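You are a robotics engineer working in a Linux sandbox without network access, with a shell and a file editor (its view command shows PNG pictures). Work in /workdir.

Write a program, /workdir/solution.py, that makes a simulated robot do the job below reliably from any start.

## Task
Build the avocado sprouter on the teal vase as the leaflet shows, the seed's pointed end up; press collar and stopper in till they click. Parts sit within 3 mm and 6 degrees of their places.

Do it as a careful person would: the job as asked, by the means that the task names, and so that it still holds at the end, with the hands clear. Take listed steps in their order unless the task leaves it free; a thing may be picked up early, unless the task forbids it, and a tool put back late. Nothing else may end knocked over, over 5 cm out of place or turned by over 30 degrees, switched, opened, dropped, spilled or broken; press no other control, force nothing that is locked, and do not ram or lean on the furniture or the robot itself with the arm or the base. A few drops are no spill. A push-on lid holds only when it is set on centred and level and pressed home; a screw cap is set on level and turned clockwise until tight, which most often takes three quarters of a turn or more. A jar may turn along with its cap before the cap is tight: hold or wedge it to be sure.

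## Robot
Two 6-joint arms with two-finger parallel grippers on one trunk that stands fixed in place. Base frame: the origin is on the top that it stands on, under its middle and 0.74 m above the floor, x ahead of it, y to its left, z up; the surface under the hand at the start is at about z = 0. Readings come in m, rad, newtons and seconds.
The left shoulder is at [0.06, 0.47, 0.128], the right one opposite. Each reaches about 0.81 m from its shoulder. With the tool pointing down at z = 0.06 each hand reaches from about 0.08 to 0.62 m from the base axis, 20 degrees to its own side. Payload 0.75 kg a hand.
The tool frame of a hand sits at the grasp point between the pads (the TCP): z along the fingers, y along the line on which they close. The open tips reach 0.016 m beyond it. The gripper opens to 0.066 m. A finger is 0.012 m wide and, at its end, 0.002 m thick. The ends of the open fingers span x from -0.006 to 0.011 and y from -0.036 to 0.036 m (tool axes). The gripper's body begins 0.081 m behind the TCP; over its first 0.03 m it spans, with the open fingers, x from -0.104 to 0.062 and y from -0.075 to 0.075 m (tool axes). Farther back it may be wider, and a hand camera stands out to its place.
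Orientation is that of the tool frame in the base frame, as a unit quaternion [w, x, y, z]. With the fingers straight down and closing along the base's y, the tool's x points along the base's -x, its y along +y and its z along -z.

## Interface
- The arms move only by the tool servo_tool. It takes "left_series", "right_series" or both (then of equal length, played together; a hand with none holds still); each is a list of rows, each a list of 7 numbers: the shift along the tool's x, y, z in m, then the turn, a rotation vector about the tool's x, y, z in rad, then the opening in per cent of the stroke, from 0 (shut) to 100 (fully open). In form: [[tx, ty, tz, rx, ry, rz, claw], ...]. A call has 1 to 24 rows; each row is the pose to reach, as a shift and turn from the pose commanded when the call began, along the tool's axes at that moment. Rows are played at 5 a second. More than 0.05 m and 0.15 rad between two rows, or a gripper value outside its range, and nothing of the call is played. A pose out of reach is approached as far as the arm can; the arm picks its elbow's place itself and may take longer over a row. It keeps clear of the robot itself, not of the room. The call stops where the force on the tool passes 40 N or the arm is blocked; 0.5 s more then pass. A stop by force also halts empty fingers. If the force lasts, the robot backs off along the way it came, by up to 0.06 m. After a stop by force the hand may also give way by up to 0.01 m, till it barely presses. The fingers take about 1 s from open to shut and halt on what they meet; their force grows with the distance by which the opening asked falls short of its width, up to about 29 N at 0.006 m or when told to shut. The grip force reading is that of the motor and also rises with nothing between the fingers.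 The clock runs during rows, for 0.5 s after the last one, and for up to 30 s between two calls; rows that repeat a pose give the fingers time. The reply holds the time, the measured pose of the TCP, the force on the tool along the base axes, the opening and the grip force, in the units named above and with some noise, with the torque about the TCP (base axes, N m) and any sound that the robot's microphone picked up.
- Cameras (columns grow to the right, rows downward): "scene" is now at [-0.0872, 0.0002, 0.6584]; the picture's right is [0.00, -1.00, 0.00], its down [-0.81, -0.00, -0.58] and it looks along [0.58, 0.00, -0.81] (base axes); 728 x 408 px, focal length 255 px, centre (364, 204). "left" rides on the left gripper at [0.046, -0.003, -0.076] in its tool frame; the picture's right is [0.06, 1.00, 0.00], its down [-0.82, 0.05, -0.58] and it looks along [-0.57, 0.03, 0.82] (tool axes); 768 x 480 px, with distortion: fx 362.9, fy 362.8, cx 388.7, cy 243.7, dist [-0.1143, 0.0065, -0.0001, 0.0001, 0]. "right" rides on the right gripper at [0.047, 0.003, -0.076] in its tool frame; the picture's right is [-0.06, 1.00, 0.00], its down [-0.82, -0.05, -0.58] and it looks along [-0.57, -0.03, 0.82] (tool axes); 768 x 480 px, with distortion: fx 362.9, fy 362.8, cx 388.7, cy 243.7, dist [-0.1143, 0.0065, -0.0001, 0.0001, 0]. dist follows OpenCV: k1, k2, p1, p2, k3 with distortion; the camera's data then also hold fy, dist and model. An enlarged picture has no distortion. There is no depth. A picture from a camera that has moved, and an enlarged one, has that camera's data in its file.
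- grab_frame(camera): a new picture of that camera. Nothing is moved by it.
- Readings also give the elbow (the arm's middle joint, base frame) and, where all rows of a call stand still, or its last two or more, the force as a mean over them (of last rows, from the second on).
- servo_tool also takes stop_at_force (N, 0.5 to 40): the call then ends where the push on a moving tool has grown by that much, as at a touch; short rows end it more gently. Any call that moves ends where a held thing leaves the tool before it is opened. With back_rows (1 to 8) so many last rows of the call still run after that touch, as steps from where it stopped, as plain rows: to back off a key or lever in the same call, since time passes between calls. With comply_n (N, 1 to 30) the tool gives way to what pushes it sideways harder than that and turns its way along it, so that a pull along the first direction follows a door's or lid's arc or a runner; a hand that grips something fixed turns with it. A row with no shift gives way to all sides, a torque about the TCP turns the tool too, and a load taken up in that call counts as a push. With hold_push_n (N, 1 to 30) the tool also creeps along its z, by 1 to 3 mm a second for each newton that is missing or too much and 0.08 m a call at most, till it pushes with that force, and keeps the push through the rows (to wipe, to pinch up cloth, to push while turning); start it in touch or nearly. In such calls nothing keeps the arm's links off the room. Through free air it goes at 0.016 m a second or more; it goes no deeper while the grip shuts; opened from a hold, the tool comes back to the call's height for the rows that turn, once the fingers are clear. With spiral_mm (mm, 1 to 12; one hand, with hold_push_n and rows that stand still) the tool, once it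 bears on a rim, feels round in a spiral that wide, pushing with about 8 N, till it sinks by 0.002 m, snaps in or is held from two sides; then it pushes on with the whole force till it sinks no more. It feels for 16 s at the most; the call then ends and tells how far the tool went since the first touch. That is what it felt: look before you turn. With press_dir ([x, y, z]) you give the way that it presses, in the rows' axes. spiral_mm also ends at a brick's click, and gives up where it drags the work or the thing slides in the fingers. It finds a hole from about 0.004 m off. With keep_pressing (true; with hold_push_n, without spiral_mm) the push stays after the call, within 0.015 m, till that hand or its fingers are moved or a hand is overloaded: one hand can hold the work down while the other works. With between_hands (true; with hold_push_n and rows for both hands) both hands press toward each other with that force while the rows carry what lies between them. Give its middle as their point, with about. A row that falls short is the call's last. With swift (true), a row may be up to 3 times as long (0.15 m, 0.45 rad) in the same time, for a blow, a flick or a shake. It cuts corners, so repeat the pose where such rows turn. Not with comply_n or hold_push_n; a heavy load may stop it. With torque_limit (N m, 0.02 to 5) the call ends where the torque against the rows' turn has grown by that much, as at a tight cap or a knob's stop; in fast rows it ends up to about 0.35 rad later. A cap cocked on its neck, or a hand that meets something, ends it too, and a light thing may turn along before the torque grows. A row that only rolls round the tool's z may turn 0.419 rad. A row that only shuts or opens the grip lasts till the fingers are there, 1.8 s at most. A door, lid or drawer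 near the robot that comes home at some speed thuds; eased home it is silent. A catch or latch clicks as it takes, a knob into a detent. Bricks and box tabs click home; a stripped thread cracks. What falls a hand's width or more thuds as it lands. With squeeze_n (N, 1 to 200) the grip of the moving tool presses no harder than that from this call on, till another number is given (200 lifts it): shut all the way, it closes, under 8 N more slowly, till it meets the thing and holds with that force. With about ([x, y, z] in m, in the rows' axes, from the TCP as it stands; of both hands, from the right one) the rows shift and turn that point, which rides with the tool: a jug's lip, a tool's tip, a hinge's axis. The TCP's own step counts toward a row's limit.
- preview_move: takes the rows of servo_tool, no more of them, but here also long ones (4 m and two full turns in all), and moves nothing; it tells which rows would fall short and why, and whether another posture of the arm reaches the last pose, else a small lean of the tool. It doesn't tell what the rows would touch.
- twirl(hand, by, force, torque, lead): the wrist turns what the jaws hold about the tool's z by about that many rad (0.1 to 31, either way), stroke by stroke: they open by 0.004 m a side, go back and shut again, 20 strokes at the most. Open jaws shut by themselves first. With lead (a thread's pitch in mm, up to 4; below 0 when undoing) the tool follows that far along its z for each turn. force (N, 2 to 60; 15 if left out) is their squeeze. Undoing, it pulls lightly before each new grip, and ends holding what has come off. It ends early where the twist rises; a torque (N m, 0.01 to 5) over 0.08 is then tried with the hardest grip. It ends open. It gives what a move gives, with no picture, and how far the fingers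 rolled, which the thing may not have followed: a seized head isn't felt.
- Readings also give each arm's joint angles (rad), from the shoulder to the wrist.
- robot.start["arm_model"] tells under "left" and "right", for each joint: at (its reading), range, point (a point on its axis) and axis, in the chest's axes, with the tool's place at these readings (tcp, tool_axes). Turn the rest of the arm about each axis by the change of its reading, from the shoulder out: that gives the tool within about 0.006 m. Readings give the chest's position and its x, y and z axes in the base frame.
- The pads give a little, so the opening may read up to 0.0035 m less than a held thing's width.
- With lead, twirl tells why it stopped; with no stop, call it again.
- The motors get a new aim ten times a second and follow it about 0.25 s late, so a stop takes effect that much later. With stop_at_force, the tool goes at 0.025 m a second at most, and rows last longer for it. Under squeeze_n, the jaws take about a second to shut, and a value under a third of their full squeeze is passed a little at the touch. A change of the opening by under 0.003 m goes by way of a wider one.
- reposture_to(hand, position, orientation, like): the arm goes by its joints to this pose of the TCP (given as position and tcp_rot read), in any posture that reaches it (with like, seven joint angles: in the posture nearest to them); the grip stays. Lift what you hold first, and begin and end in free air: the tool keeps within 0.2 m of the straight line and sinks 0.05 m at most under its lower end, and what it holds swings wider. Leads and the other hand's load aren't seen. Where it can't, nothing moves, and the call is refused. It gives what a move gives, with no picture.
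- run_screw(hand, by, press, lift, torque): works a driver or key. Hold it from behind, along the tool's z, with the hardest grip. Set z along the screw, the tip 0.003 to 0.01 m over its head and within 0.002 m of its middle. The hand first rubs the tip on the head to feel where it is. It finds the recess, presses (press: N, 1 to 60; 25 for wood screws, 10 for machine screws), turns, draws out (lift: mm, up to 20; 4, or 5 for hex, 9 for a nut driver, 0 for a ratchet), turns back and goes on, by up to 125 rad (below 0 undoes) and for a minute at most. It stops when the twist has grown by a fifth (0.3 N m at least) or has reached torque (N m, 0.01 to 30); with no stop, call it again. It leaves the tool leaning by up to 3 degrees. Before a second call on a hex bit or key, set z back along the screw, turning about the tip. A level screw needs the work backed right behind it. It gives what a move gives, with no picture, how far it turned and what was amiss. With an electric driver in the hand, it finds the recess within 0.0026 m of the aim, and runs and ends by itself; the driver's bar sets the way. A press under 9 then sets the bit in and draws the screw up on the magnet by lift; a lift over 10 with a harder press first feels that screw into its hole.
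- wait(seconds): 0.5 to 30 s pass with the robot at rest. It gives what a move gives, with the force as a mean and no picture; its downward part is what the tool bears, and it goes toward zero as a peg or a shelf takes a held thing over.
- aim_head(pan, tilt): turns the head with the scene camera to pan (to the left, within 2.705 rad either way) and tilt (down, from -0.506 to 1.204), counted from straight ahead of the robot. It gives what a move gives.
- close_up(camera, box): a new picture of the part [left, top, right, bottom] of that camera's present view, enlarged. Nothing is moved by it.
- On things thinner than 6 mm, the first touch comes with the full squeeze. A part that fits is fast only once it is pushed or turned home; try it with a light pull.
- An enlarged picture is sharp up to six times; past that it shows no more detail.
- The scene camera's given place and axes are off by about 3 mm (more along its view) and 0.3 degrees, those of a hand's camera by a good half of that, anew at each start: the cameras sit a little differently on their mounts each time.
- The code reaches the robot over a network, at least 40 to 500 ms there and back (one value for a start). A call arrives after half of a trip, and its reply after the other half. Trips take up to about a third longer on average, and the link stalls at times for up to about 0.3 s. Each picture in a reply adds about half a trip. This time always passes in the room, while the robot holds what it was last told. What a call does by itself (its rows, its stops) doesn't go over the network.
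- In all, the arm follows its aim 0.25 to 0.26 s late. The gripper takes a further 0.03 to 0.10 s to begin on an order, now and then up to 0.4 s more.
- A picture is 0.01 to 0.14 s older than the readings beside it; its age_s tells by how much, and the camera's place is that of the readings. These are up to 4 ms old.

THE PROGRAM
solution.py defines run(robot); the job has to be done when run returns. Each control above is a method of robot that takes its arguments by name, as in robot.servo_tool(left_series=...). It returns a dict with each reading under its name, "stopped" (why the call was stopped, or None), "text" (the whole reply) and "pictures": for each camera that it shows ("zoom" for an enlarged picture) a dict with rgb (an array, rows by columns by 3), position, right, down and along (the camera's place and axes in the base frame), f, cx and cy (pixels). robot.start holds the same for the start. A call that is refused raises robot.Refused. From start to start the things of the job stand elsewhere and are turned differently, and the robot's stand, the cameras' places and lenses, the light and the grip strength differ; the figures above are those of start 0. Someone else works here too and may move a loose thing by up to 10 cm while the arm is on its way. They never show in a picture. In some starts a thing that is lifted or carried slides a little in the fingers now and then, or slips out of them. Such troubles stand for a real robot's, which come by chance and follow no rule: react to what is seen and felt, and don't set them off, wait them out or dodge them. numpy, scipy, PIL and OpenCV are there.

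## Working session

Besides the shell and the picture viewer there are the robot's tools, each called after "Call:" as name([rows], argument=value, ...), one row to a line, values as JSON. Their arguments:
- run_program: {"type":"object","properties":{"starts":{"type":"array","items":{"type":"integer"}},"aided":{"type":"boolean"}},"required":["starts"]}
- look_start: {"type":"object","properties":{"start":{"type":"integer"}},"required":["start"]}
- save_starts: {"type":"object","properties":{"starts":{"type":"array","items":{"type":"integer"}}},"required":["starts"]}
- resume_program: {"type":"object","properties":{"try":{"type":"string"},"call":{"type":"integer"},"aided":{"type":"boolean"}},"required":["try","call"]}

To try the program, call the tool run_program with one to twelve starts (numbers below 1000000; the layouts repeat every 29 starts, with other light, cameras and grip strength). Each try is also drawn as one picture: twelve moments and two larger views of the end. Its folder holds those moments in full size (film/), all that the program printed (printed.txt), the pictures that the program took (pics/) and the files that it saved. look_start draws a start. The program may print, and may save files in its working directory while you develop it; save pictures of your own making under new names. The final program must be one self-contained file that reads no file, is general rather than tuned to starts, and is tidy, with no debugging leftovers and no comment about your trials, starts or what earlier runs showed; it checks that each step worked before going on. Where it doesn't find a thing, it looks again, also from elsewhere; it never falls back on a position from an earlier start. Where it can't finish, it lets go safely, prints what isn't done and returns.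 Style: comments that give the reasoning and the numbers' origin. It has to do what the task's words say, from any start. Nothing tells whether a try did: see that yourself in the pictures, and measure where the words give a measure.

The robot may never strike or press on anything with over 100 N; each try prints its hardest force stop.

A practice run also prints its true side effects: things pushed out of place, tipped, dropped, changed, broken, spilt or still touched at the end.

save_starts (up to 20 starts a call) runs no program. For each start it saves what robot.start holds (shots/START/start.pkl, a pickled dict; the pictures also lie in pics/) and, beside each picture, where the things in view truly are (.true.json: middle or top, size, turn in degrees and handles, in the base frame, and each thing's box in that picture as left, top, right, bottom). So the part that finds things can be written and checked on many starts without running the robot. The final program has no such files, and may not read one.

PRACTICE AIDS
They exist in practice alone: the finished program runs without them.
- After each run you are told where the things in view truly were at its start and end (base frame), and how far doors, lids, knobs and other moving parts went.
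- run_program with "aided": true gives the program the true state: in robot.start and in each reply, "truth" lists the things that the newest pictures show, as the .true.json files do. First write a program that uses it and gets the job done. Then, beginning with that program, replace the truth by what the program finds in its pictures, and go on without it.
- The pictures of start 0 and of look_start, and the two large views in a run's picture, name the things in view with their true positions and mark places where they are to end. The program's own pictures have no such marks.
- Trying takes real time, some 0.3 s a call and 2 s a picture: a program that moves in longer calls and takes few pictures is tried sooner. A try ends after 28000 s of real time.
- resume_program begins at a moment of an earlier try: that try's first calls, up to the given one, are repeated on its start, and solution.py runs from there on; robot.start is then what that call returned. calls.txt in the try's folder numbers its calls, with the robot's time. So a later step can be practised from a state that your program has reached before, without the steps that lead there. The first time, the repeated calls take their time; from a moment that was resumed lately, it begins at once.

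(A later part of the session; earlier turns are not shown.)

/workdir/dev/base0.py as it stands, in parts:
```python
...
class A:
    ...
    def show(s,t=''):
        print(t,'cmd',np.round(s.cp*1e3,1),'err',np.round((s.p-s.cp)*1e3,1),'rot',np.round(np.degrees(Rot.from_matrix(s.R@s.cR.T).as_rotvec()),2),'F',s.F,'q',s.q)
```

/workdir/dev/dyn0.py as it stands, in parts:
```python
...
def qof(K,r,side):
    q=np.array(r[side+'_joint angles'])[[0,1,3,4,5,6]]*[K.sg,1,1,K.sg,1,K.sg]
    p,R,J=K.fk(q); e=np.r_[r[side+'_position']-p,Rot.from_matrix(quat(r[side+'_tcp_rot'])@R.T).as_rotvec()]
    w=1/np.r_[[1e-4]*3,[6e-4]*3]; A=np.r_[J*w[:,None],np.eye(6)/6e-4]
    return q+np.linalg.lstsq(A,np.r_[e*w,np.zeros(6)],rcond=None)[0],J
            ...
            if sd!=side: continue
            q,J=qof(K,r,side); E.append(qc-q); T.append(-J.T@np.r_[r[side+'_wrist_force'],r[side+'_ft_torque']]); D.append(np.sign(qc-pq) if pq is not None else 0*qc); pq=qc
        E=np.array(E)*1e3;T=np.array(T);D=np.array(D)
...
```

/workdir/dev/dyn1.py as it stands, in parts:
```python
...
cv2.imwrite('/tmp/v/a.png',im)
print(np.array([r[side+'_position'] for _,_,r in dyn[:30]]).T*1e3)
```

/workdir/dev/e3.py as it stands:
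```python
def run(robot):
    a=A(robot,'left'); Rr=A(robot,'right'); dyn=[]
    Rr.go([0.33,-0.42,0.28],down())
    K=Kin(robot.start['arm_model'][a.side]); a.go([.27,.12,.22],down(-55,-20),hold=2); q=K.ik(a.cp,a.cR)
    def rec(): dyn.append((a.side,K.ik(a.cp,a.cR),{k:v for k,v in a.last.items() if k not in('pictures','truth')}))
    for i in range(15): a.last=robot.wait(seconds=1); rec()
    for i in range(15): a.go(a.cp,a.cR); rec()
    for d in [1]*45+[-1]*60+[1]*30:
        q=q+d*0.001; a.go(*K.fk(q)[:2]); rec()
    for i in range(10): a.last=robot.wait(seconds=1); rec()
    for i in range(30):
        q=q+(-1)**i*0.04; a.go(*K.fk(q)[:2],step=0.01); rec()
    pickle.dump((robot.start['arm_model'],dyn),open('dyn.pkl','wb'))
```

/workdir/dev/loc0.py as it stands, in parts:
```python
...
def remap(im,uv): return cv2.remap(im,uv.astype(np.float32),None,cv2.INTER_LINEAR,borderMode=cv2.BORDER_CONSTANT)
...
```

View /tmp/v/a.png

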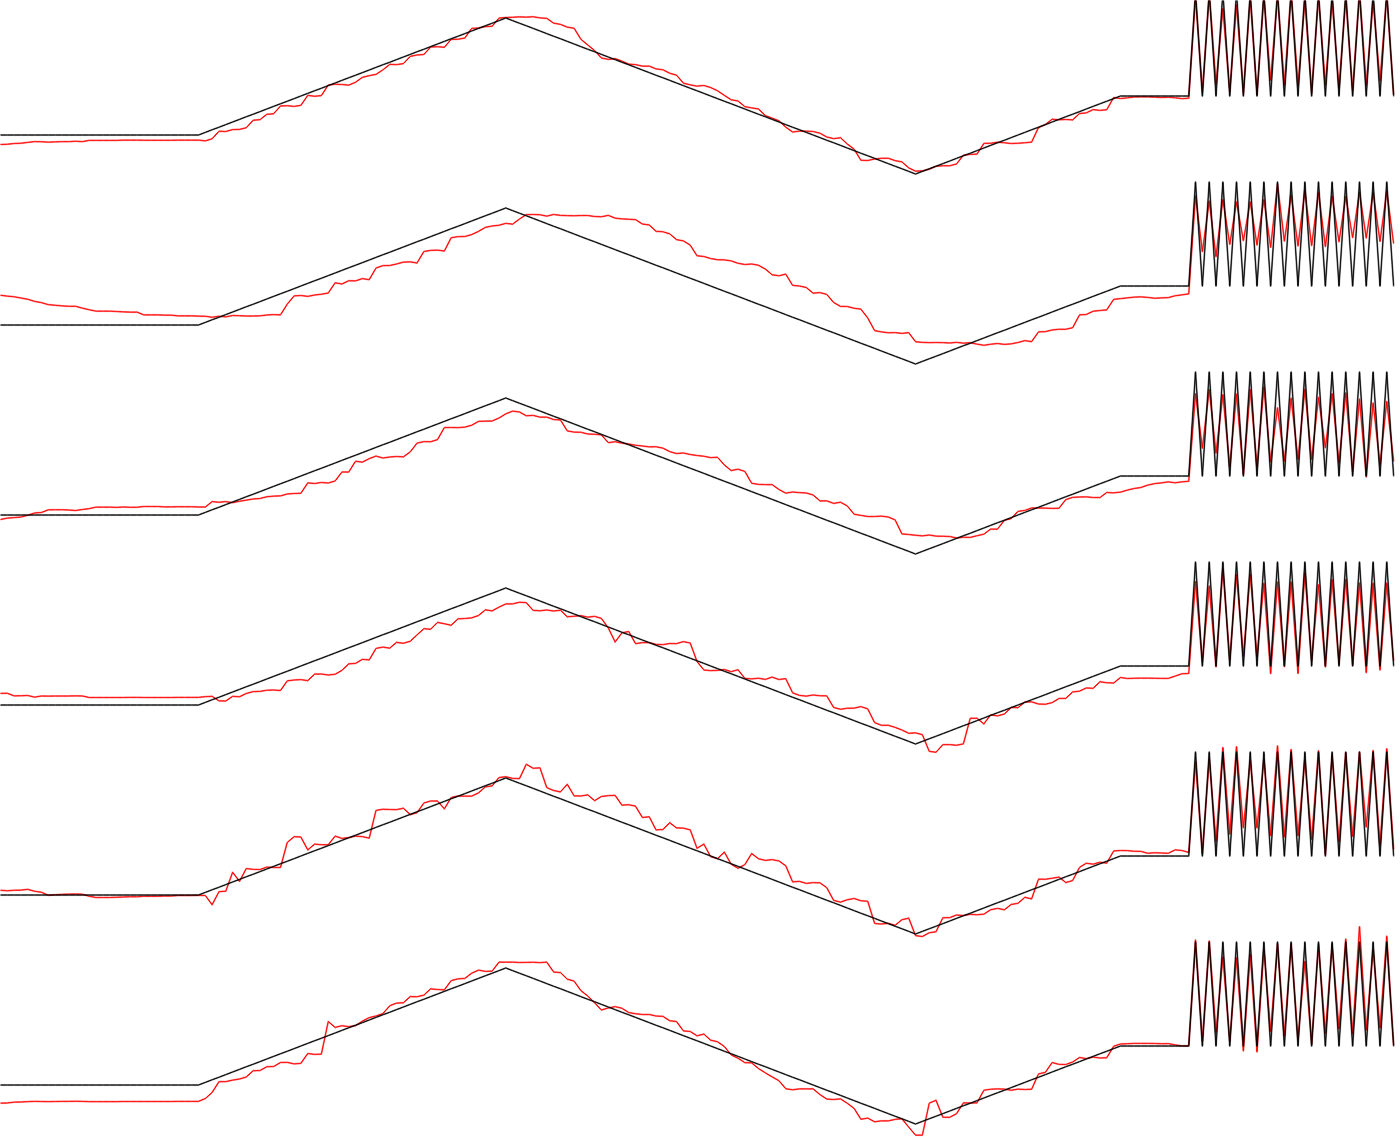

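```bash
cd /workdir; rm -rf runs/006_start*/pics; mkdir -p src; cat > src/10_geometry.py <<'E'
import cv2
import numpy as np
from scipy.spatial.transform import Rotation

MM = 0.001
DEG = np.pi / 180
UP = np.array([0.0, 0.0, 1.0])


class Setback(Exception):
    """A step did not work; the job looks at the table afresh and tries again."""


# ------------------------------------------------------------------ geometry

def turn(vector):
    """Rotation matrices of rotation vectors."""
    vector = np.asarray(vector, float)
    return Rotation.from_rotvec(vector.reshape(-1, 3)).as_matrix().reshape(vector.shape + (3,))


def turn_vector(matrix):
    return Rotation.from_matrix(matrix).as_rotvec()


def about_y(angle):
    return turn(np.multiply.outer(angle, [0.0, 1.0, 0.0]))


def about_z(angle):
    return turn(np.multiply.outer(angle, UP))


def apply(matrices, vectors):
    return np.einsum("...ij,...j->...i", matrices, vectors)


def length(vectors):
    return np.linalg.norm(vectors, axis=-1)


def unit(vectors):
    return vectors / np.maximum(length(vectors), 1e-12)[..., None]


def angle_between(a, b):
    return np.arctan2(length(np.cross(a, b)), a @ b)


def swing(a, b):
    """The smallest rotation that takes direction a to direction b."""
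    axis = np.cross(a, b)
    if length(axis) < 1e-9:
        axis = np.cross(a, np.eye(3)[np.argmin(np.abs(a))])
    return turn(unit(axis) * angle_between(a, b))


def heading(angle):
    """Level unit vectors, counted from straight ahead towards the left."""
    return np.stack([np.cos(angle), np.sin(angle), 0 * angle], -1)


def on_plane(origin, rays, z=0.0):
    """Where rays meet the level plane at height z."""
    return origin + rays * ((z - origin[..., 2]) / np.minimum(rays[..., 2], -1e-3))[..., None]


def level_grid(low, count, step, z=0.0):
    """Points of a level grid; rows run along x and columns along y."""
    x, y = np.meshgrid(low[0] + step * np.arange(count[0]),
                       low[1] + step * np.arange(count[1]), indexing="ij")
    return np.stack([x, y, np.full_like(x, z)], -1)


# ------------------------------------------------------------------ pictures

def sample(image, pixels):
    """Interpolated values at a 2-D array of (column, row) places; zero outside."""
    return cv2.remap(image, pixels.astype(np.float32), None, cv2.INTER_LINEAR)


def blur(image, sigma):
    return cv2.GaussianBlur(image, (0, 0), sigma)


class View:
    """A picture with its camera; p and R are replaced by the calibrated pose."""

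    def __init__(self, picture):
        self.rgb = picture["rgb"]
        self.log = np.log(self.rgb.astype(np.float32) + 12)  # the offset tames grain in the dark
        self.p = np.array(picture["position"], float)
        axes = np.array([picture[key] for key in ("right", "down", "along")]).T
        self.R = Rotation.from_matrix(axes).as_matrix()
        self.focal = np.array([picture["f"], picture.get("fy", picture["f"])])
        self.centre = np.array([picture["cx"], picture["cy"]]) - 0.5
        self.radial = np.array(picture.get("dist", np.zeros(5)))[[0, 1, 4]]
        self.size = np.array(self.rgb.shape[1::-1])
        # 1 where the picture can be used: off its border and not behind the fingers.
        self.open = np.zeros(self.rgb.shape[:2], np.float32)
        self.open[3:-3, 3:-3] = 1

    def _stretch(self, xy):
        # The lens polynomial folds back far outside the picture, hence the cap.
        r2 = np.minimum((xy * xy).sum(-1, keepdims=True), 3.0)
        return 1 + r2 * (self.radial[0] + r2 * (self.radial[1] + r2 * self.radial[2]))

    def project(self, points, pose=None):
        p, R = pose or (self.p, self.R)
        local = (points - p) @ R
        xy = local[..., :2] / np.maximum(local[..., 2:], 1e-3)
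        if self.radial.any():
            xy = xy * self._stretch(xy)
        return xy * self.focal + self.centre

    def rays(self, pixels):
        seen = (np.asarray(pixels, float) - self.centre) / self.focal
        xy = seen
        for _ in range(12):
            xy = seen / self._stretch(xy)
        return unit(np.concatenate([xy, np.ones_like(xy[..., :1])], -1)) @ self.R.T

    def scale(self, point):
        """Pixels per metre at a point."""
        return self.focal[0] / max((point - self.p) @ self.R[:, 2], 0.02)

    def shows(self, points):
        return sample(self.open, self.project(np.reshape(points, (1, -1, 3))))[0] > 0.99
E
cat > src/20_shapes.py <<'E'


# ------------------------------------------------------------------ the parts

class Shape:
    """A turned part. Its half section is a closed run of strokes of (radius, height) in mm,
    from the foot up the outside; a stroke is smooth, and strokes meet in visible creases."""

    def __init__(self, name, strokes, faint=(), glass=False):
        self.name, self.glass = name, glass
        strokes = [np.array(stroke, float).reshape(-1, 2) * MM for stroke in strokes]
        self.section = np.concatenate(strokes)
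        self.radius, self.height = self.section.max(0)
        ends = [stroke[:1] for stroke in strokes[1:] + strokes[:1]]
        self.flanks = [self._flank(np.concatenate(pair)) for pair in zip(strokes, ends)]
        self.creases = [stroke[0] for i, stroke in enumerate(strokes)
                        if stroke[0, 0] > 0 and i not in faint]

    def _flank(self, corners):
        """Points and outward normals along one stroke."""
        sides = np.diff(corners, axis=0)
        run = np.r_[0, np.cumsum(length(sides))]
        count = max(1, int(run[-1] / (self.radius / 14)))
        at = (np.arange(count) + 0.5) * run[-1] / count
        normals = unit(sides[:, ::-1] * [1, -1])
        middles = (run[1:] + run[:-1]) / 2
        return (np.stack([np.interp(at, run, c) for c in corners.T], -1),
                unit(np.stack([np.interp(at, middles, c) for c in normals.T], -1)))

    def edges(self, eye):
        """Points on the creases and the outline seen from eye, and the way across each edge."""
        ring = heading(np.linspace(0, 2 * np.pi, 72, endpoint=False))
        reach, bearing = np.hypot(*eye[:2]) + 1e-9, np.arctan2(eye[1], eye[0])
        points, across = [], []
        for radius, height in self.creases:
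            points.append(ring * radius + UP * height)
            across.append(unit(np.cross(np.cross(UP, ring), eye - points[-1])))
        for place, normal in self.flanks:
            # The outline is where the surface turns away from the eye. It is sought round
            # the axis where it runs lengthwise, and along the section where it runs round.
            level = (normal * place).sum(1) - normal[:, 1] * eye[2]
            cosine = level / (reach * normal[:, 0] + 1e-12)
            rows = np.flatnonzero(np.abs(cosine) < 1)
            found = [(place[rows], normal[rows], heading(bearing + side * np.arccos(cosine[rows])))
                     for side in (-1, 1)]
            facing = np.outer(normal[:, 0], ring @ eye) - level[:, None]
            rows, columns = np.nonzero(facing[1:] * facing[:-1] < 0)
            share = facing[rows, columns] / (facing[rows, columns] - facing[rows + 1, columns])
            found.append((place[rows] + share[:, None] * (place[rows + 1] - place[rows]),
                          unit(normal[rows] + normal[rows + 1]), ring[columns]))
            for at, out, way in found:
                points.append(way * at[:, :1] + UP * at[:, 1:])
                across.append(way * out[:, :1] + UP * out[:, 1:])
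        return np.concatenate(points), np.concatenate(across)

    def hides(self, points, eye):
        """Whether the wall lies between each point and the eye (ray against cone, side by side)."""
        if self.glass:
            return np.zeros(len(points), bool)
        way = unit(eye - points)
        r0, z0 = self.section.T
        dr, dz = (np.roll(self.section, -1, 0) - self.section).T
        dz = np.where(np.abs(dz) < 1e-6, 1e-6, dz)
        start, growth = r0 + (points[:, 2:] - z0) * dr / dz, way[:, 2:] * dr / dz
        a = (way[:, :2] ** 2).sum(1, keepdims=True) - growth ** 2
        b = (way[:, :2] * points[:, :2]).sum(1, keepdims=True) - start * growth
        c = (points[:, :2] ** 2).sum(1, keepdims=True) - start ** 2
        square = b * b - a * c
        hidden = np.zeros(len(points), bool)
        for side in (-1, 1):
            far = (-b + side * np.sqrt(np.abs(square))) / (a + 1e-12)
            share = (points[:, 2:] + far * way[:, 2:] - z0) / dz
            # Grazing hits are the outline itself, not something in front of it.
            steep = square > (0.2 * (r0 + share * dr)) ** 2 * (1 + (dr / dz) ** 2)
            hidden |= (steep & (far > 0.3 * MM) & (share >= 0) & (share <= 1)).any(1)
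        return hidden


class Body:
    """A part with the middle of its foot at p and its axis pointing to its top."""

    def __init__(self, shape, p, axis=UP, score=0.0):
        self.shape, self.p, self.axis = shape, np.array(p, float), unit(np.array(axis, float))
        self.score = score  # the share of its edges that the pictures confirmed

    def at(self, height):
        return self.p + self.axis * height

    @property
    def middle(self):
        return self.at(self.shape.height / 2)

    def carried(self, p, R):
        """The body, given in the frame (p, R), in the frame outside."""
        return Body(self.shape, p + R @ self.p, R @ self.axis, self.score)

    def within(self, p, R):
        """The body in the frame (p, R)."""
        return self.carried(-R.T @ p, R.T)

    def hides(self, points, eye):
        R = swing(UP, self.axis)
        return self.shape.hides((points - self.p) @ R, (eye - self.p) @ R)

    def edges(self, view, others=()):
        """The edges that this view can show."""
        R = swing(UP, self.axis)
        points, across = self.shape.edges((view.p - self.p) @ R)
        points, across = self.p + points @ R.T, across @ R.T
        keep = view.shows(points)
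        for body in (self, *others):
            keep[keep] = ~body.hides(points[keep], view.p)
        return points[keep], across[keep]
E
cat > src/22_sections.py <<'E'


VASE = Shape("vase", [(0, 0), [(35, 0), (42, 8), (46, 22), (47, 38), (45.5, 56), (41, 76), (34, 94)], (28.5, 104), (28.5, 112), (24.5, 112), (24, 60), (0, 60)], faint=(1, 2, 5))
COLLAR = Shape("collar", [(19.5, 0), (23.5, 0), (23.5, 7), (28.5, 7), (28.5, 22), (20.3, 22), (19.5, 21)])
CRADLE = Shape("cradle", [(4, 0), (19, 0), (19, 8), (23, 8), (23, 19), (19.5, 19), (13, 4), (4, 3)])
SEED = Shape("seed", [[(0, 0), (5, 0.5), (9, 2.5), (13, 7), (15.7, 13), (16.5, 19), (15.7, 26), (13, 33), (9, 39), (5, 42.7), (2, 43.8)], (0, 44)])
DOME = Shape("dome", [(24.5, 0), [(26.5, 0), (26.5, 50), (26.5, 55), (24, 64), (18, 71)], (10.5, 75), (10.5, 83), (8, 83), (8, 73), (24.5, 55)], faint=(0, 5, 6), glass=True)
STOPPER = Shape("stopper", [(0, 0), (6.5, 0), (7.5, 1.5), (7.5, 9), (13, 9), (13, 21), (11, 23), (0, 23)])
PARTS = (COLLAR, CRADLE, SEED, DOME, STOPPER)
E
cat > src/30_fit.py <<'E'


# ------------------------------------------------------------------ fitting parts to pictures

def edge_offsets(view, points, across, reach):
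    """How far (m) across each edge point the picture's nearest good edge lies, and its weight."""
    pixels = view.project(points)
    along = unit(view.project(points + 1e-4 * np.cross(across, unit(view.p - points))) - pixels)
    normal = along[:, ::-1] * [1, -1]
    gain = ((view.project(points + 1e-4 * across) - pixels) * normal).sum(1) / 1e-4
    spread = np.maximum(reach * np.abs(gain), 0.8)
    half = int(min(2.2 * np.median(spread), 45)) + 5
    steps = np.arange(-half, half + 1)
    line = pixels[:, None] + steps[:, None] * normal[:, None]
    colour = np.mean([sample(view.log, line + k * along[:, None]) for k in (-2, -1, 0, 1, 2)], 0)
    # The wider slope is taken off, so that soft shadows and wood grain count for little.
    kernel = np.array([[0.15, 0.2, -0.35, -0.55, 0, 0.55, 0.35, -0.2, -0.15]], np.float32)
    strength = length(cv2.filter2D(colour, -1, kernel))
    usable = cv2.erode(sample(view.open, line), np.ones((1, 9), np.uint8)) > 0.99
    before, here, after = strength[:, 3:-5], strength[:, 4:-4], strength[:, 5:-3]
    # The kernel rings beside a strong edge; only the strongest answer within 4 px is a peak.
    highest = cv2.dilate(strength, np.ones((1, 9), np.uint8))[:, 4:-4]
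    peak = (here >= before) & (here > after) & (here > 0.55 * highest) & usable[:, 4:-4]
    clear = here ** 2 / (here ** 2 + 0.06 ** 2)  # 0.06: three times the pictures' grain
    worth = peak * clear * np.exp(-0.5 * (steps[4:-4] / spread[:, None]) ** 2)
    best = np.arange(len(points)), np.argmax(worth * here ** 0.3, 1)
    bend = np.minimum(before[best] + after[best] - 2 * here[best], -1e-6)
    offset = steps[4:-4][best[1]] + np.clip((before[best] - after[best]) / (2 * bend), -1, 1)
    return offset / gain, peak[best] * clear[best]


def fit(guess, views, shift, lean, reach=2.5 * MM, others=()):
    """Pull a body onto its edges in the views. shift (m) and lean (rad) tell how far the
    guess may be off along and about the base axes; as matrices, along their columns."""
    slack = np.zeros((6, 6))
    for block, given in ((slice(0, 3), shift), (slice(3, 6), lean)):
        slack[block, block] = given if np.ndim(given) == 2 else np.eye(3) * given
    body, state = Body(guess.shape, guess.p, guess.axis), np.zeros(6)
    for window in np.geomspace(reach, 0.3 * MM, 6):
        rows, misses, weights, widths = [], [], [], []
        for view in views:
            points, across = body.edges(view, others)
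            if len(points) < 8:
                continue
            miss, weight = edge_offsets(view, points, across, window)
            rows.append(np.c_[across, np.cross(points - body.middle, across)] @ slack)
            misses.append(miss)
            weights.append(weight)
            widths.append(np.full(len(miss), max(window / 2, 0.7 / view.scale(body.middle))))
        if not rows:
            return body
        rows, misses, weights, widths = map(np.concatenate, (rows, misses, weights, widths))
        step = np.zeros(6)
        for _ in range(5):
            trust = weights / (1 + ((misses - rows @ step) / widths) ** 2)
            # Neighbouring points err together, so about nine of them count as one.
            weighted = rows.T * trust / (3 * widths) ** 2
            step = np.linalg.solve(weighted @ rows + np.eye(6), weighted @ misses - state)
        state += step
        change = slack @ state
        axis = turn(change[3:]) @ guess.axis
        score = np.mean(weights * (np.abs(misses - rows @ step) < 1.6 * widths))
        body = Body(guess.shape, guess.middle + change[:3] - axis * guess.shape.height / 2,
                    axis, score)
    return body
E
cat > src/40_arm.py <<'E'


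# ------------------------------------------------------------------ the arms

STROKE = 66 * MM
# Half the band (rad) in which each joint's friction holds it against its command, a little
# under what reversing the joint shows, so that making up for it never overshoots.
STICTION = np.array([1.5, 9.5, 5.0, 1.5, 2.0, 1.5]) * 1e-3
# Joint ranges used: inside the stops, and off the stretched elbow and the straight wrist,
# where the robot's own solver would fall short.
JOINT_LOW = np.array([-2.6, -1.2, 0.55, -1.75, 0.25, -2.85])
JOINT_HIGH = np.array([2.6, 1.12, 2.9, 1.75, 2.08, 2.85])
# Per arm: six joint offsets, the sag of joints 2 to 5 per metre of lever, and the shift and
# turn of the camera on its mount. These are their expected sizes, from the robot's data sheet.
ARM_DOUBT = np.r_[[4 * DEG] * 6, [0.08] * 4, [2 * MM] * 3, [0.2 * DEG] * 3]
# Corners of the +y finger in the tool frame, with y counted from its pad.
FINGER = np.array([[-4, 0, 16], [6, 0, 16], [-4, 2, 16], [6, 2, 16], [-24, 0, -50],
                   [30, 0, -48], [-24, 22, -50], [30, 22, -48]]) * MM


def hand_axes(yaw, pitch):
    """The tool pointing down, then leant by pitch to point along yaw, with the camera below."""
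    return about_z(yaw) @ about_y(np.pi - np.asarray(pitch))


class Arm:
    """One arm. Joints are kept with the right arm's signs, which makes both arms alike.
    Poses and 'true' joints are those of the real hand; 'read' joints are the motors'."""

    def __init__(self, robot, side):
        self.robot, self.side = robot, side
        model = robot.start["arm_model"][side]
        points = np.array(model["point"] + [model["tcp"]]) + robot.start["chest position"]
        sign = np.sign(model["axis"][0][2])
        self.signs = np.array([sign, 1, 1, sign, 1, sign])
        self.shoulder = points[1]
        self.links = length(np.diff(points[[1, 3, 5, 7]], axis=0))
        upper = about_z(-sign * model["at"][0]) @ (points[3] - points[1])
        self.crook = np.arctan2(upper[0], upper[2]) - model["at"][1]
        self.errors = np.zeros(len(ARM_DOUBT))
        self.opening = STROKE
        self.load = None  # the held part, in the tool frame
        self.sounds = ""
        self.note(robot.start)
        self.aim = self.read.copy()  # the joints last commanded
        self.wound = np.zeros(6)  # how far each command leads its joint
        view, (p, R) = View(robot.start["pictures"][side]), self.forward(self.read)
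        self.mount = R.T @ (view.p - p), R.T @ view.R

    def frames(self, q):
        """Shoulder, elbow, wrist and TCP, the six joint axes and the tool's axes."""
        waist = about_z(q[..., 0])
        forearm = waist @ about_y(q[..., 1] + q[..., 2]) @ about_z(q[..., 3])
        tool = forearm @ about_y(q[..., 4]) @ about_z(q[..., 5])
        elbow = self.shoulder + (waist @ about_y(q[..., 1] + self.crook))[..., 2] * self.links[0]
        wrist = elbow + forearm[..., 2] * self.links[1]
        points = [self.shoulder + 0 * elbow, elbow, wrist, wrist + tool[..., 2] * self.links[2]]
        axes = [waist[..., 2], waist[..., 1], waist[..., 1],
                forearm[..., 2], forearm[..., 1], tool[..., 2]]
        return np.stack(points, -2), np.stack(axes, -2), tool

    def forward(self, q):
        points, _, tool = self.frames(q)
        return points[..., 3, :], tool

    def jacobian(self, q, back=0.0):
        """Per joint, the speed of the point that lies back behind the TCP, and the turn."""
        points, axes, tool = self.frames(q)
        lever = (points[..., 3, :] - back * tool[..., 2])[..., None, :] \
            - points[..., [0, 0, 1, 2, 2, 2], :]
        return np.concatenate([np.cross(axes, lever), axes], -1)

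    def inverse(self, p, R):
        """Joints for a pose, elbow up; a pose out of reach gives the stretched elbow."""
        upper, fore, hand = self.links
        wrist = p - R[..., 2] * hand - self.shoulder
        waist = np.arctan2(wrist[..., 1], wrist[..., 0])
        cosine = np.clip((length(wrist) ** 2 - upper ** 2 - fore ** 2) / (2 * upper * fore), -1, 1)
        bend = np.arccos(cosine)
        lean = np.arctan2(length(wrist[..., :2]), wrist[..., 2]) \
            - np.arctan2(fore * np.sin(bend), upper + fore * cosine)
        M = np.swapaxes(about_z(waist) @ about_y(lean + bend), -1, -2) @ R
        return np.stack([waist, lean - self.crook, bend + self.crook,
                         np.arctan2(M[..., 1, 2], M[..., 0, 2]),
                         np.arccos(np.clip(M[..., 2, 2], -1, 1)),
                         np.arctan2(M[..., 2, 1], -M[..., 2, 0])], -1)

    def true_joints(self, read, errors=None):
        errors = self.errors if errors is None else errors
        # The hand's weight acts about 0.1 m behind the TCP.
        lever = -self.jacobian(read, 0.1)[..., 1:5, 2]
        q = read + errors[..., :6]
        q[..., 1:5] += errors[..., 6:10] * lever
        return q

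    def read_joints(self, true):
        read = true
        for _ in range(3):
            read = read + true - self.true_joints(read)
        return read

    def camera(self, read, errors=None):
        errors = self.errors if errors is None else errors
        p, R = self.forward(self.true_joints(read, errors))
        return (p + apply(R, self.mount[0] + errors[..., 10:13]),
                R @ turn(errors[..., 13:]) @ self.mount[1])

    @property
    def joints(self):
        return self.true_joints(self.read)

    @property
    def pose(self):
        return self.forward(self.joints)

    def sharpen(self, q, p, R, doubt):
        """Joint readings come rounded to 0.1 degree; the pose, read to 0.1 mm, refines them."""
        now_p, now_R = self.forward(q)
        weight = 1 / np.repeat([0.05 * MM, doubt], 3)
        rows = np.r_[self.jacobian(q).T * weight[:, None], np.eye(6) / 1e-3]
        miss = np.r_[np.r_[p - now_p, turn_vector(R @ now_R.T)] * weight, np.zeros(6)]
        return q + np.linalg.lstsq(rows, miss, rcond=None)[0]

    def note(self, reply):
        w, *xyz = reply[self.side + "_tcp_rot"]
        q = np.array(reply[self.side + "_joint angles"])[[0, 1, 3, 4, 5, 6]] * self.signs
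        self.read = self.sharpen(q, np.array(reply[self.side + "_position"]),
                                 Rotation.from_quat([*xyz, w]).as_matrix(), 1e-3)
        self.width = reply[self.side + "_grip_width"]
        self.force = np.array(reply[self.side + "_wrist_force"])
        self.reply = reply

    def rows(self, aims):
        """Rows that lead from the present command through the given read joints."""
        p0, R0 = self.forward(self.aim)
        claw = float(np.clip(100 * self.opening / STROKE, 0, 100))
        return [[*map(float, R0.T @ (p - p0)), *map(float, turn_vector(R0.T @ R)), claw]
                for p, R in zip(*self.forward(np.array(aims)))]

    def play(self, aims, **options):
        """Command the given read joints, one a row; tells whether all of them were played."""
        for first in range(0, len(aims), 24):
            batch = aims[first:first + 24]
            reply = self.robot.servo_tool(**{self.side + "_series": self.rows(batch)}, **options)
            before = self.read
            self.note(reply)
            self.wound = np.clip(self.wound + (batch[-1] - self.aim) - (self.read - before),
                                 -STICTION, STICTION)
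            last = batch[-1] - (batch[-4] if len(batch) > 3 else self.aim)
            driven = (np.abs(self.read - before) > 0.004) & (np.abs(last) > 0.004)
            self.wound[driven] = (np.sign(last) * STICTION)[driven]
            self.aim = np.array(batch[-1])
            if reply["stopped"] or "short" in reply["text"]:
                print("STOP", reply["stopped"], [l for l in reply["text"].split("\n") if "short" in l])  # DEBUG
                self.aim, self.wound = self.read.copy(), np.zeros(6)
                return False
        return True

    def follow(self, path, speed=0.15):
        """Run through true joints at about speed (m/s), easing in and out."""
        aims = self.read_joints(np.array(path))
        last = aims[-1] - (aims[-2] if len(aims) > 1 else self.read)
        aims[-1] += np.clip(last / 0.004, -1, 1) * STICTION
        aims = between(np.r_[[self.aim], aims], 0.02)
        p, R = self.forward(aims)
        # A row lasts 0.2 s; the 0.11 rad keep it under the 0.15 that a row may turn.
        cost = np.max([length(np.diff(p, axis=0)) / (0.2 * speed),
                       length(turn_vector(np.swapaxes(R[:-1], 1, 2) @ R[1:])) / 0.11,
                       np.abs(np.diff(aims, axis=0)).max(1) / 0.13], 0)
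        run = np.r_[0, np.cumsum(cost)]
        pace = np.r_[0.4, np.ones(int(np.ceil(run[-1]))), 0.5, 0.15, 0]
        at = np.cumsum(pace) * run[-1] / pace.sum()
        if not self.play(np.stack([np.interp(at, run, joint) for joint in aims.T], -1)):
            raise Setback(f"the {self.side} arm was stopped: {self.reply['stopped']}")

    def nudge(self, p, R, gain=1.0):
        """One short move towards a pose, with each joint's friction made up for."""
        miss = self.read_joints(self.inverse(p, R)) - self.read
        # Joints that are within a milliradian are left as they are wound.
        need = np.clip((np.abs(miss) - 0.0007) / 0.001, 0, 1)
        step = gain * miss + need * (np.sign(miss) * STICTION - self.wound)
        count = 1 + int(np.abs(step).max() / 0.02)
        shares = np.minimum(np.arange(1, count + 2) / count, 1)
        return self.play(self.aim + np.outer(shares, step))

    def settle(self, p, R, within=0.7 * MM, tries=10):
        """Nudge until the TCP is there: every move lands some tenths of a mm off by chance."""
        for _ in range(tries):
            now_p, now_R = self.pose
            miss = length((p - now_p) * [1, 1, 0.7])
            if miss < within and length(turn_vector(R @ now_R.T)) < 0.7 * DEG:
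                return True
            if not self.nudge(p, R, 0.9 if miss > 2.5 * MM else 0.6):
                raise Setback(f"the {self.side} arm was stopped: {self.reply['stopped']}")
        return False

    def grip(self, opening, **options):
        self.opening = opening
        self.play([self.aim] * 3, **options)

    def look(self, box=None):
        """A picture of this hand's camera, or of a part of its view."""
        if box is None:
            view = View(self.robot.grab_frame(camera=self.side)["pictures"][self.side])
        else:
            view = View(self.robot.close_up(camera=self.side, box=box)["pictures"]["zoom"])
        R = view.R @ self.mount[1].T
        self.read = self.sharpen(self.read, view.p - R @ self.mount[0], R, 3e-4)
        view.read = self.read
        # The fingers are drawn in as read: they and the camera are off together.
        p, R = self.forward(self.read)
        for side in (-1, 1):
            corners = p + (FINGER + [0, self.width / 2, 0]) * [1, side, 1] @ R.T
            shares = np.linspace(0, 1, 9)[:, None, None, None]
            pixels = view.project((corners * shares + corners[:, None] * (1 - shares)).reshape(-1, 3))
            outline = cv2.convexHull(np.int32(np.clip(pixels, -5000, 5000)))
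            cv2.fillConvexPoly(view.open, outline, 0)
        view.p, view.R = self.camera(self.read)
        return view


def between(path, step):
    """The path with points put in, so that no joint moves more than step between two."""
    pieces = [np.linspace(a, b, 2 + int(np.abs(b - a).max() / step))[1:]
              for a, b in zip(path[:-1], path[1:])]
    return np.concatenate([[path[0]], *pieces])
E
cat > src/50_calib.py <<'E'


# ------------------------------------------------------------------ calibration on the wood grain

MAP_LOW, MAP_COUNT = np.array([-0.1, -0.56]), (760, 1060)  # the table, in cells of 1 mm
SCENE_DOUBT = np.r_[[4 * MM] * 3, [0.3 * DEG] * 3]  # the scene camera's, from the data sheet


def tints(view):
    """Red over green and green over blue, as logarithms less those of the table's wood:
    free of shade and of the camera's colour cast."""
    colour = np.log(blur(view.rgb.astype(np.float32), 1.0) + 2)
    tint = colour[..., :2] - colour[..., 1:]
    bright = (view.rgb.max(2) > 50) & (view.open > 0)
    woody = tint[bright & (tint[..., 0] > 0.15) & (tint[..., 0] < 0.6) & (tint[..., 1] > 0.25)]
    wood = np.median(woody[::7], 0) if len(woody) > 500 else np.array([0.33, 0.55])
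    return tint - wood, bright


def grain(view, wood, cells, step, pose=None):
    """The wood's grain as seen at the cells of a level grid, and where it is seen."""
    pixels = view.project(cells, pose)
    seen = (sample(wood, pixels) > 0.99).astype(np.float32)

    def mean(image, width):
        return blur(image * seen, width / step) / np.maximum(blur(seen, width / step), 1e-3)

    # The grain's lines lie some 8 mm apart; shadows are broader and noise is finer.
    shade = sample(view.log.mean(2), pixels)
    lines = mean(shade, 1.2 * MM) - mean(shade, 5 * MM)
    return lines * seen / np.sqrt(mean(lines ** 2, 15 * MM) + 0.005 ** 2), seen


def bare_wood(view):
    tint, bright = tints(view)
    wood = bright & (np.abs(tint[..., 0]) < 0.11) & (np.abs(tint[..., 1]) < 0.25)
    return cv2.erode(wood.astype(np.float32), np.ones((7, 7), np.uint8))


class Calibration:
    """The hands truly stand degrees off their readings. Matching the table's grain in hand
    pictures against the scene camera's map of it gives all cameras' and joints' errors."""

    def __init__(self, arms, views):
        self.arms, self.eye = arms, views[0].p.copy()
        self.scene_errors = np.zeros(6)
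        self.records = []
        cells = level_grid(MAP_LOW, MAP_COUNT, MM)
        lines, seen = np.sum([grain(view, bare_wood(view), cells, MM) for view in views], 0)
        self.lines, self.seen = lines / np.maximum(seen, 1), np.minimum(seen, 1)

    def correct(self, view):
        """Give a picture of the scene camera its calibrated pose."""
        view.p, view.R = view.p + self.scene_errors[:3], turn(self.scene_errors[3:]) @ view.R
        return view

    def _true_places(self, places, errors):
        """Where places on the map truly lie."""
        errors = errors[..., None, :]
        return on_plane(self.eye + errors[..., :3], apply(turn(errors[..., 3:]), places - self.eye))

    @staticmethod
    def _patch(pose, step):
        """A grid on the table below a hand camera."""
        p, R = pose
        half = min(0.24, 1.4 * p[2])
        low = np.round((p[:2] + R[:2, 2] * p[2] - half) / (2 * MM)) * 2 * MM
        return level_grid(low, [int(2 * half / step)] * 2, step)

    def _search(self, view, wood, pivot):
        """The likeliest poses of a camera that may be 8 degrees and 24 mm off about its TCP."""
        step, play, pad = 2 * MM, 12, 300
        cells = self._patch((view.p, view.R), step)
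        lines, _ = grain(view, wood, cells, step)
        size = len(cells)
        row, column = np.round((cells[0, 0, :2] - MAP_LOW) / step).astype(int) + pad - play
        area = np.pad(self.lines[::2, ::2], pad)[row:, column:][:size + 2 * play, :size + 2 * play]
        corners = np.array([[0, 0], [1, 0], [0, 1], [1, 1]]) * (size - 1)
        rays = cells[corners[:, 1], corners[:, 0]] - view.p
        angles = np.arange(-8, 9, 2) * DEG
        found = []
        for vector in np.stack(np.meshgrid(angles, angles, angles), -1).reshape(-1, 3):
            if length(vector) > 10.5 * DEG:
                continue
            R = turn(vector)
            p = pivot + R @ (view.p - pivot)
            moved = (on_plane(p, rays @ R.T) - cells[0, 0])[:, 1::-1] / step
            warp = cv2.getPerspectiveTransform(np.float32(corners), np.float32(moved))
            match = cv2.matchTemplate(area, cv2.warpPerspective(lines, warp, (size, size)),
                                      cv2.TM_CCORR)
            _, best, _, (dy, dx) = cv2.minMaxLoc(match)
            found.append((best, (p + np.array([dx - play, dy - play, 0]) * step, R @ view.R)))
        return [pose for _, pose in sorted(found, key=lambda item: -item[0])[:4]]

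    def _align(self, view, wood, pose):
        """Slide the picture onto the map. Gives how alike they then are and, for each tile of
        the table, a ray of the camera, its place on the map and how firmly the grain fixes it."""
        p, R = pose
        for soften in (2.5, 1.2, 0.6):
            cells = self._patch((p, R), MM)
            lines, seen = grain(view, wood, cells, MM, (p, R))
            mine, theirs = (np.dstack([image, *np.gradient(image, MM)])
                            for image in (blur(lines, soften), blur(self.lines, soften)))
            theirs = np.dstack([theirs, self.seen])
            use = cv2.erode(seen, np.ones((5, 5), np.uint8))[::3, ::3] > 0
            if use.sum() < 600:
                return 0.0, None
            mine, rays = mine[::3, ::3][use], (cells[::3, ::3][use] - p) @ R
            for _ in range(8):
                way = rays @ R.T
                places = on_plane(p, way)
                there = sample(theirs, (places[None, :, 1::-1] - MAP_LOW[::-1]) / MM)[0]
                miss = mine[:, 0] - there[:, 0]
                weight = (there[:, 3] > 0.99) / (1 + (miss / 0.7) ** 2)
                rows = []
                for slope in (mine[:, 1:3], there[:, 1:3]):
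                    slope = np.c_[slope, -(slope * way[:, :2]).sum(1) / way[:, 2]]
                    rows.append(np.c_[slope, np.cross(places - p, slope)])
                # Slopes that the two pictures do not share are noise. Left in, they would
                # brake the slide along the grain, where the true slopes are slight.
                shared, odd = (rows[0] + rows[1]) / 2, (rows[0] - rows[1]) / 2
                firm, noise = (shared.T * weight) @ shared, (odd.T * weight) @ odd
                most = np.abs(np.linalg.eigvals(np.linalg.solve(firm + np.eye(6), noise))).max()
                step = np.linalg.solve(firm - noise * 0.85 / max(most, 0.85) + np.eye(6),
                                       shared.T @ (weight * miss))
                p, R = p + step[:3], turn(step[3:]) @ R
                if p[2] < 0.02 or length(p - pose[0]) > 0.06:
                    return 0.0, None
        if np.count_nonzero(weight) < 600:
            return 0.0, None
        tiles = np.unique(np.floor(places[:, :2] / (len(cells) * MM / 8)), axis=0,
                          return_inverse=True)[1].ravel()
        ties = []
        for tile in np.flatnonzero(np.bincount(tiles, weight > 0) > 40):
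            at = (tiles == tile) & (weight > 0)
            if np.corrcoef(mine[at, 0], there[at, 0])[0, 1] < 0.7:
                continue
            firm = (mine[at, 1:3].T * weight[at]) @ there[at, 1:3]
            values, ways = np.linalg.eigh((firm + firm.T) / 2)
            values = np.maximum(values, 0.01 * abs(values[1]))
            pull = (mine[at, 1:3] + there[at, 1:3]).T @ (weight * miss)[at] / 2
            place = places[at].mean(0)
            doubt = np.sqrt(4 / values + (0.15 * MM) ** 2)
            ties.append(((place - p) @ R, place + np.r_[ways @ (pull @ ways / values), 0],
                         (ways / doubt).T))
        if len(ties) < 6:
            return 0.0, None
        alike = np.corrcoef(mine[weight > 0, 0], there[weight > 0, 0])[0, 1]
        return alike, [np.array(column) for column in zip(*ties)]

    def learn(self, arm, view):
        """Add a hand picture to the calibration; tells whether its grain was recognised."""
        wood = bare_wood(view)
        below = on_plane(view.p, unit(view.R[:, 2] - UP))[None]
        drift = (self._true_places(below, self.scene_errors) - below)[0]
        alike, ties = self._align(view, wood, (view.p - drift, view.R))
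        if alike < 0.7:  # a true match gives about 0.9, a false one under 0.5
            for pose in self._search(view, wood, arm.pose[0]):
                alike, ties = max((alike, ties), self._align(view, wood, pose),
                                  key=lambda item: item[0])
                if alike > 0.8:
                    break
        print("learn", arm.side, round(alike, 2), len(ties[0]) if ties else 0, end=" ")  # DEBUG
        if alike < 0.65:
            print()  # DEBUG
            return False
        rays, places, firm = ties
        # The joint model leaves about 0.3 mm and 0.05 degrees of each pose unexplained.
        nudges = np.diag([0.3 * MM] * 3 + [0.05 * DEG] * 3)[:, None]
        way = rays @ view.R.T
        loose = apply(firm, (on_plane(view.p + nudges[..., :3], apply(turn(nudges[..., 3:]), way))
                             - on_plane(view.p, way))[..., :2]).reshape(6, -1)
        values, ways = np.linalg.eigh(np.eye(loose.shape[1]) + loose.T @ loose)
        self.records.append((self.arms.index(arm), view.read, rays, places, firm,
                             ways / np.sqrt(values) @ ways.T))
        self._solve()
        p0, R0 = view.p, view.R  # DEBUG
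        view.p, view.R = arm.camera(view.read)
        print("moved", np.round((view.p - p0) / MM, 1), np.round(turn_vector(view.R @ R0.T) / DEG, 2), "rms", self.rms)  # DEBUG
        return True

    def _misses(self, errors):
        """For each row of errors, the weighted gaps between all rays and their places."""
        misses = []
        for index, read, rays, places, firm, whiten in self.records:
            own = errors[:, 6:].reshape(len(errors), len(self.arms), -1)[:, index]
            p, R = self.arms[index].camera(read, own)
            gap = on_plane(p[:, None], rays @ np.swapaxes(R, 1, 2)) \
                - self._true_places(places, errors[:, :6])
            misses.append(apply(firm, gap[..., :2]).reshape(len(errors), -1) @ whiten)
        return np.concatenate(misses, 1)

    def _solve(self):
        doubt = np.r_[SCENE_DOUBT, np.tile(ARM_DOUBT, len(self.arms))]
        state = np.concatenate([self.scene_errors] + [arm.errors for arm in self.arms]) / doubt
        probes = np.r_[np.zeros((1, len(state))), np.eye(len(state)) * 1e-3]
        for _ in range(8):
            misses = self._misses((state + probes) * doubt)
            slopes = (misses[1:] - misses[0]) / 1e-3
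            weighted = slopes / np.sqrt(1 + misses[0] ** 2)
            step = np.linalg.solve(weighted @ slopes.T + np.eye(len(state)),
                                   -weighted @ misses[0] - state)
            state += step
            if np.abs(step).max() < 0.005:
                break
        self.rms = round(float(np.std(misses[0])), 2)  # DEBUG
        self.scene_errors, *own = np.split(state * doubt, [6, 6 + len(ARM_DOUBT)])
        for arm, errors in zip(self.arms, own):
            arm.errors = errors
E
cat > dev/t1.py <<'E'
import pickle,glob,sys,time
for f in sorted(glob.glob('src/*.py')): exec(compile(open(f).read(),f,'exec'))
np.set_printoptions(precision=2,suppress=True,linewidth=200)
st,log=pickle.load(open(sys.argv[1]+'/log.pkl','rb'))
class R_: start=st
arms=[Arm(R_,'left'),Arm(R_,'right')]; arm=arms[1]
C=Calibration(arms,[View(l['pic']) for l in log[1:5]])
for i,l in enumerate(log):
    if l['cam']!='right' or 'dist' not in l['pic'] or (i>22 and i%15) or (i==17 and '005' in sys.argv[1]): continue
    arm.note(l['read']); R_.grab_frame=lambda camera:{'pictures':{'right':l['pic']}}
    t=time.time(); v=arm.look(); print(i,end=' '); C.learn(arm,v)
print(time.time()-t,C.scene_errors/SCENE_DOUBT, arm.errors[:6]/DEG,arm.errors[6:10],arm.errors[10:13]/MM,arm.errors[13:]/DEG)
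E
python3 dev/t1.py runs/005_start0; python3 dev/t1.py runs/006_start0
```

```text
5 learn right 0.0 0 
6 learn right 0.59 11 
7 learn right 0.79 14 moved [ 1.3  2.9 -0.8] [-3.46 -2.96  0.58] rms 0.18
8 learn right 0.9 24 moved [-0.7 -0.3 -0.4] [0.04 0.06 0.07] rms 0.3
9 learn right 0.97 33 moved [-3.4  4.  -0.7] [-0.15  0.11  0.04] rms 0.31
10 learn right 0.9 23 moved [-1.1 -3.3 -0.7] [-0.12  0.07 -0.07] rms 0.32
11 learn right 0.87 23 moved [ 1.7 -0.2 -0.2] [-0.05  0.06  0.02] rms 0.34
12 learn right 0.61 10 
13 learn right 0.87 21 moved [2.8 0.5 2.2] [ 0.13 -0.4   0.01] rms 0.38
14 learn right 0.94 23 moved [ 0.6 -1.  -0.7] [-0.14  0.3   0.08] rms 0.39
15 learn right 0.85 24 moved [-0.2  0.1  0.2] [ 0.08  0.08 -0.06] rms 0.4
16 learn right 0.94 39 moved [-1.5  1.2 -0.8] [-0.02  0.05  0.07] rms 0.42
18 learn right 0.96 40 moved [-0.7  0.3 -0.1] [ 0.03 -0.01 -0.08] rms 0.5
19 learn right 0.87 16 moved [-0.  -0.1  0.5] [ 0.01 -0.03 -0.02] rms 0.53
20 learn right 0.95 32 moved [-0.3  0.3  0.2] [ 0.01 -0.06 -0.02] rms 0.54
21 learn right 0.91 23 moved [ 0.1 -0.   0.1] [ 0.01 -0.01  0.01] rms 0.54
22 learn right 0.91 22 moved [ 0.  -0.  -0.1] [-0.01 -0.    0.01] rms 0.54
30 learn right 0.92 27 moved [-0.  -0.  -0.1] [-0.01  0.    0.01] rms 0.53
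45 learn right 0.91 22 moved [-0. -0. -0.] [-0.01 -0.    0.01] rms 0.52
60 learn right 0.91 24 moved [ 0.  -0.  -0.1] [-0.01 -0.    0.01] rms 0.51
75 learn right 0.92 27 moved [-0.1  0.  -0. ] [-0.01 -0.    0.  ] rms 0.51
90 learn right 0.91 22 moved [ 0.  0. -0.] [-0.   -0.    0.01] rms 0.5
0.4362220764160156 [ 0.86 -1.49  0.82  0.03  1.09  0.35] [ 1.49  0.78 -0.42 -4.95  0.79  3.32] [ 0.01 -0.01  0.01  0.12] [ 0.83 -0.03 -0.3 ] [ 0.13 -0.08  0.01]
5 learn right 0.86 25 moved [ 2.4  3.4 -2.3] [-2.45 -3.89 -1.44] rms 0.29
8 learn right 0.9 33 moved [-3.5 -0.3  3.1] [-0.28 -0.29  0.18] rms 0.26
11 learn right 0.91 22 moved [ 1.9 -1.   1.4] [-0.56 -0.28 -0.16] rms 0.31
14 learn right 0.0 0 
17 learn right 0.85 11 moved [0.7 0.4 0. ] [ 0.14 -0.05 -0.22] rms 0.31
19 learn right 0.67 14 moved [ 1.5 -0.4 -0.8] [-0.02 -0.13 -0.01] rms 0.36
21 learn right 0.85 14 moved [ 0.1  0.3 -0.5] [-0.01  0.01  0.  ] rms 0.35
0.17633366584777832 [ 0.61 -1.12  0.47  0.34  0.31  0.1 ] [ 1.11  0.96 -0.53 -4.79  0.25  3.05] [-0.    0.01 -0.03 -0.03] [-0.1   0.62 -0.78] [0.13 0.06 0.  ]
```

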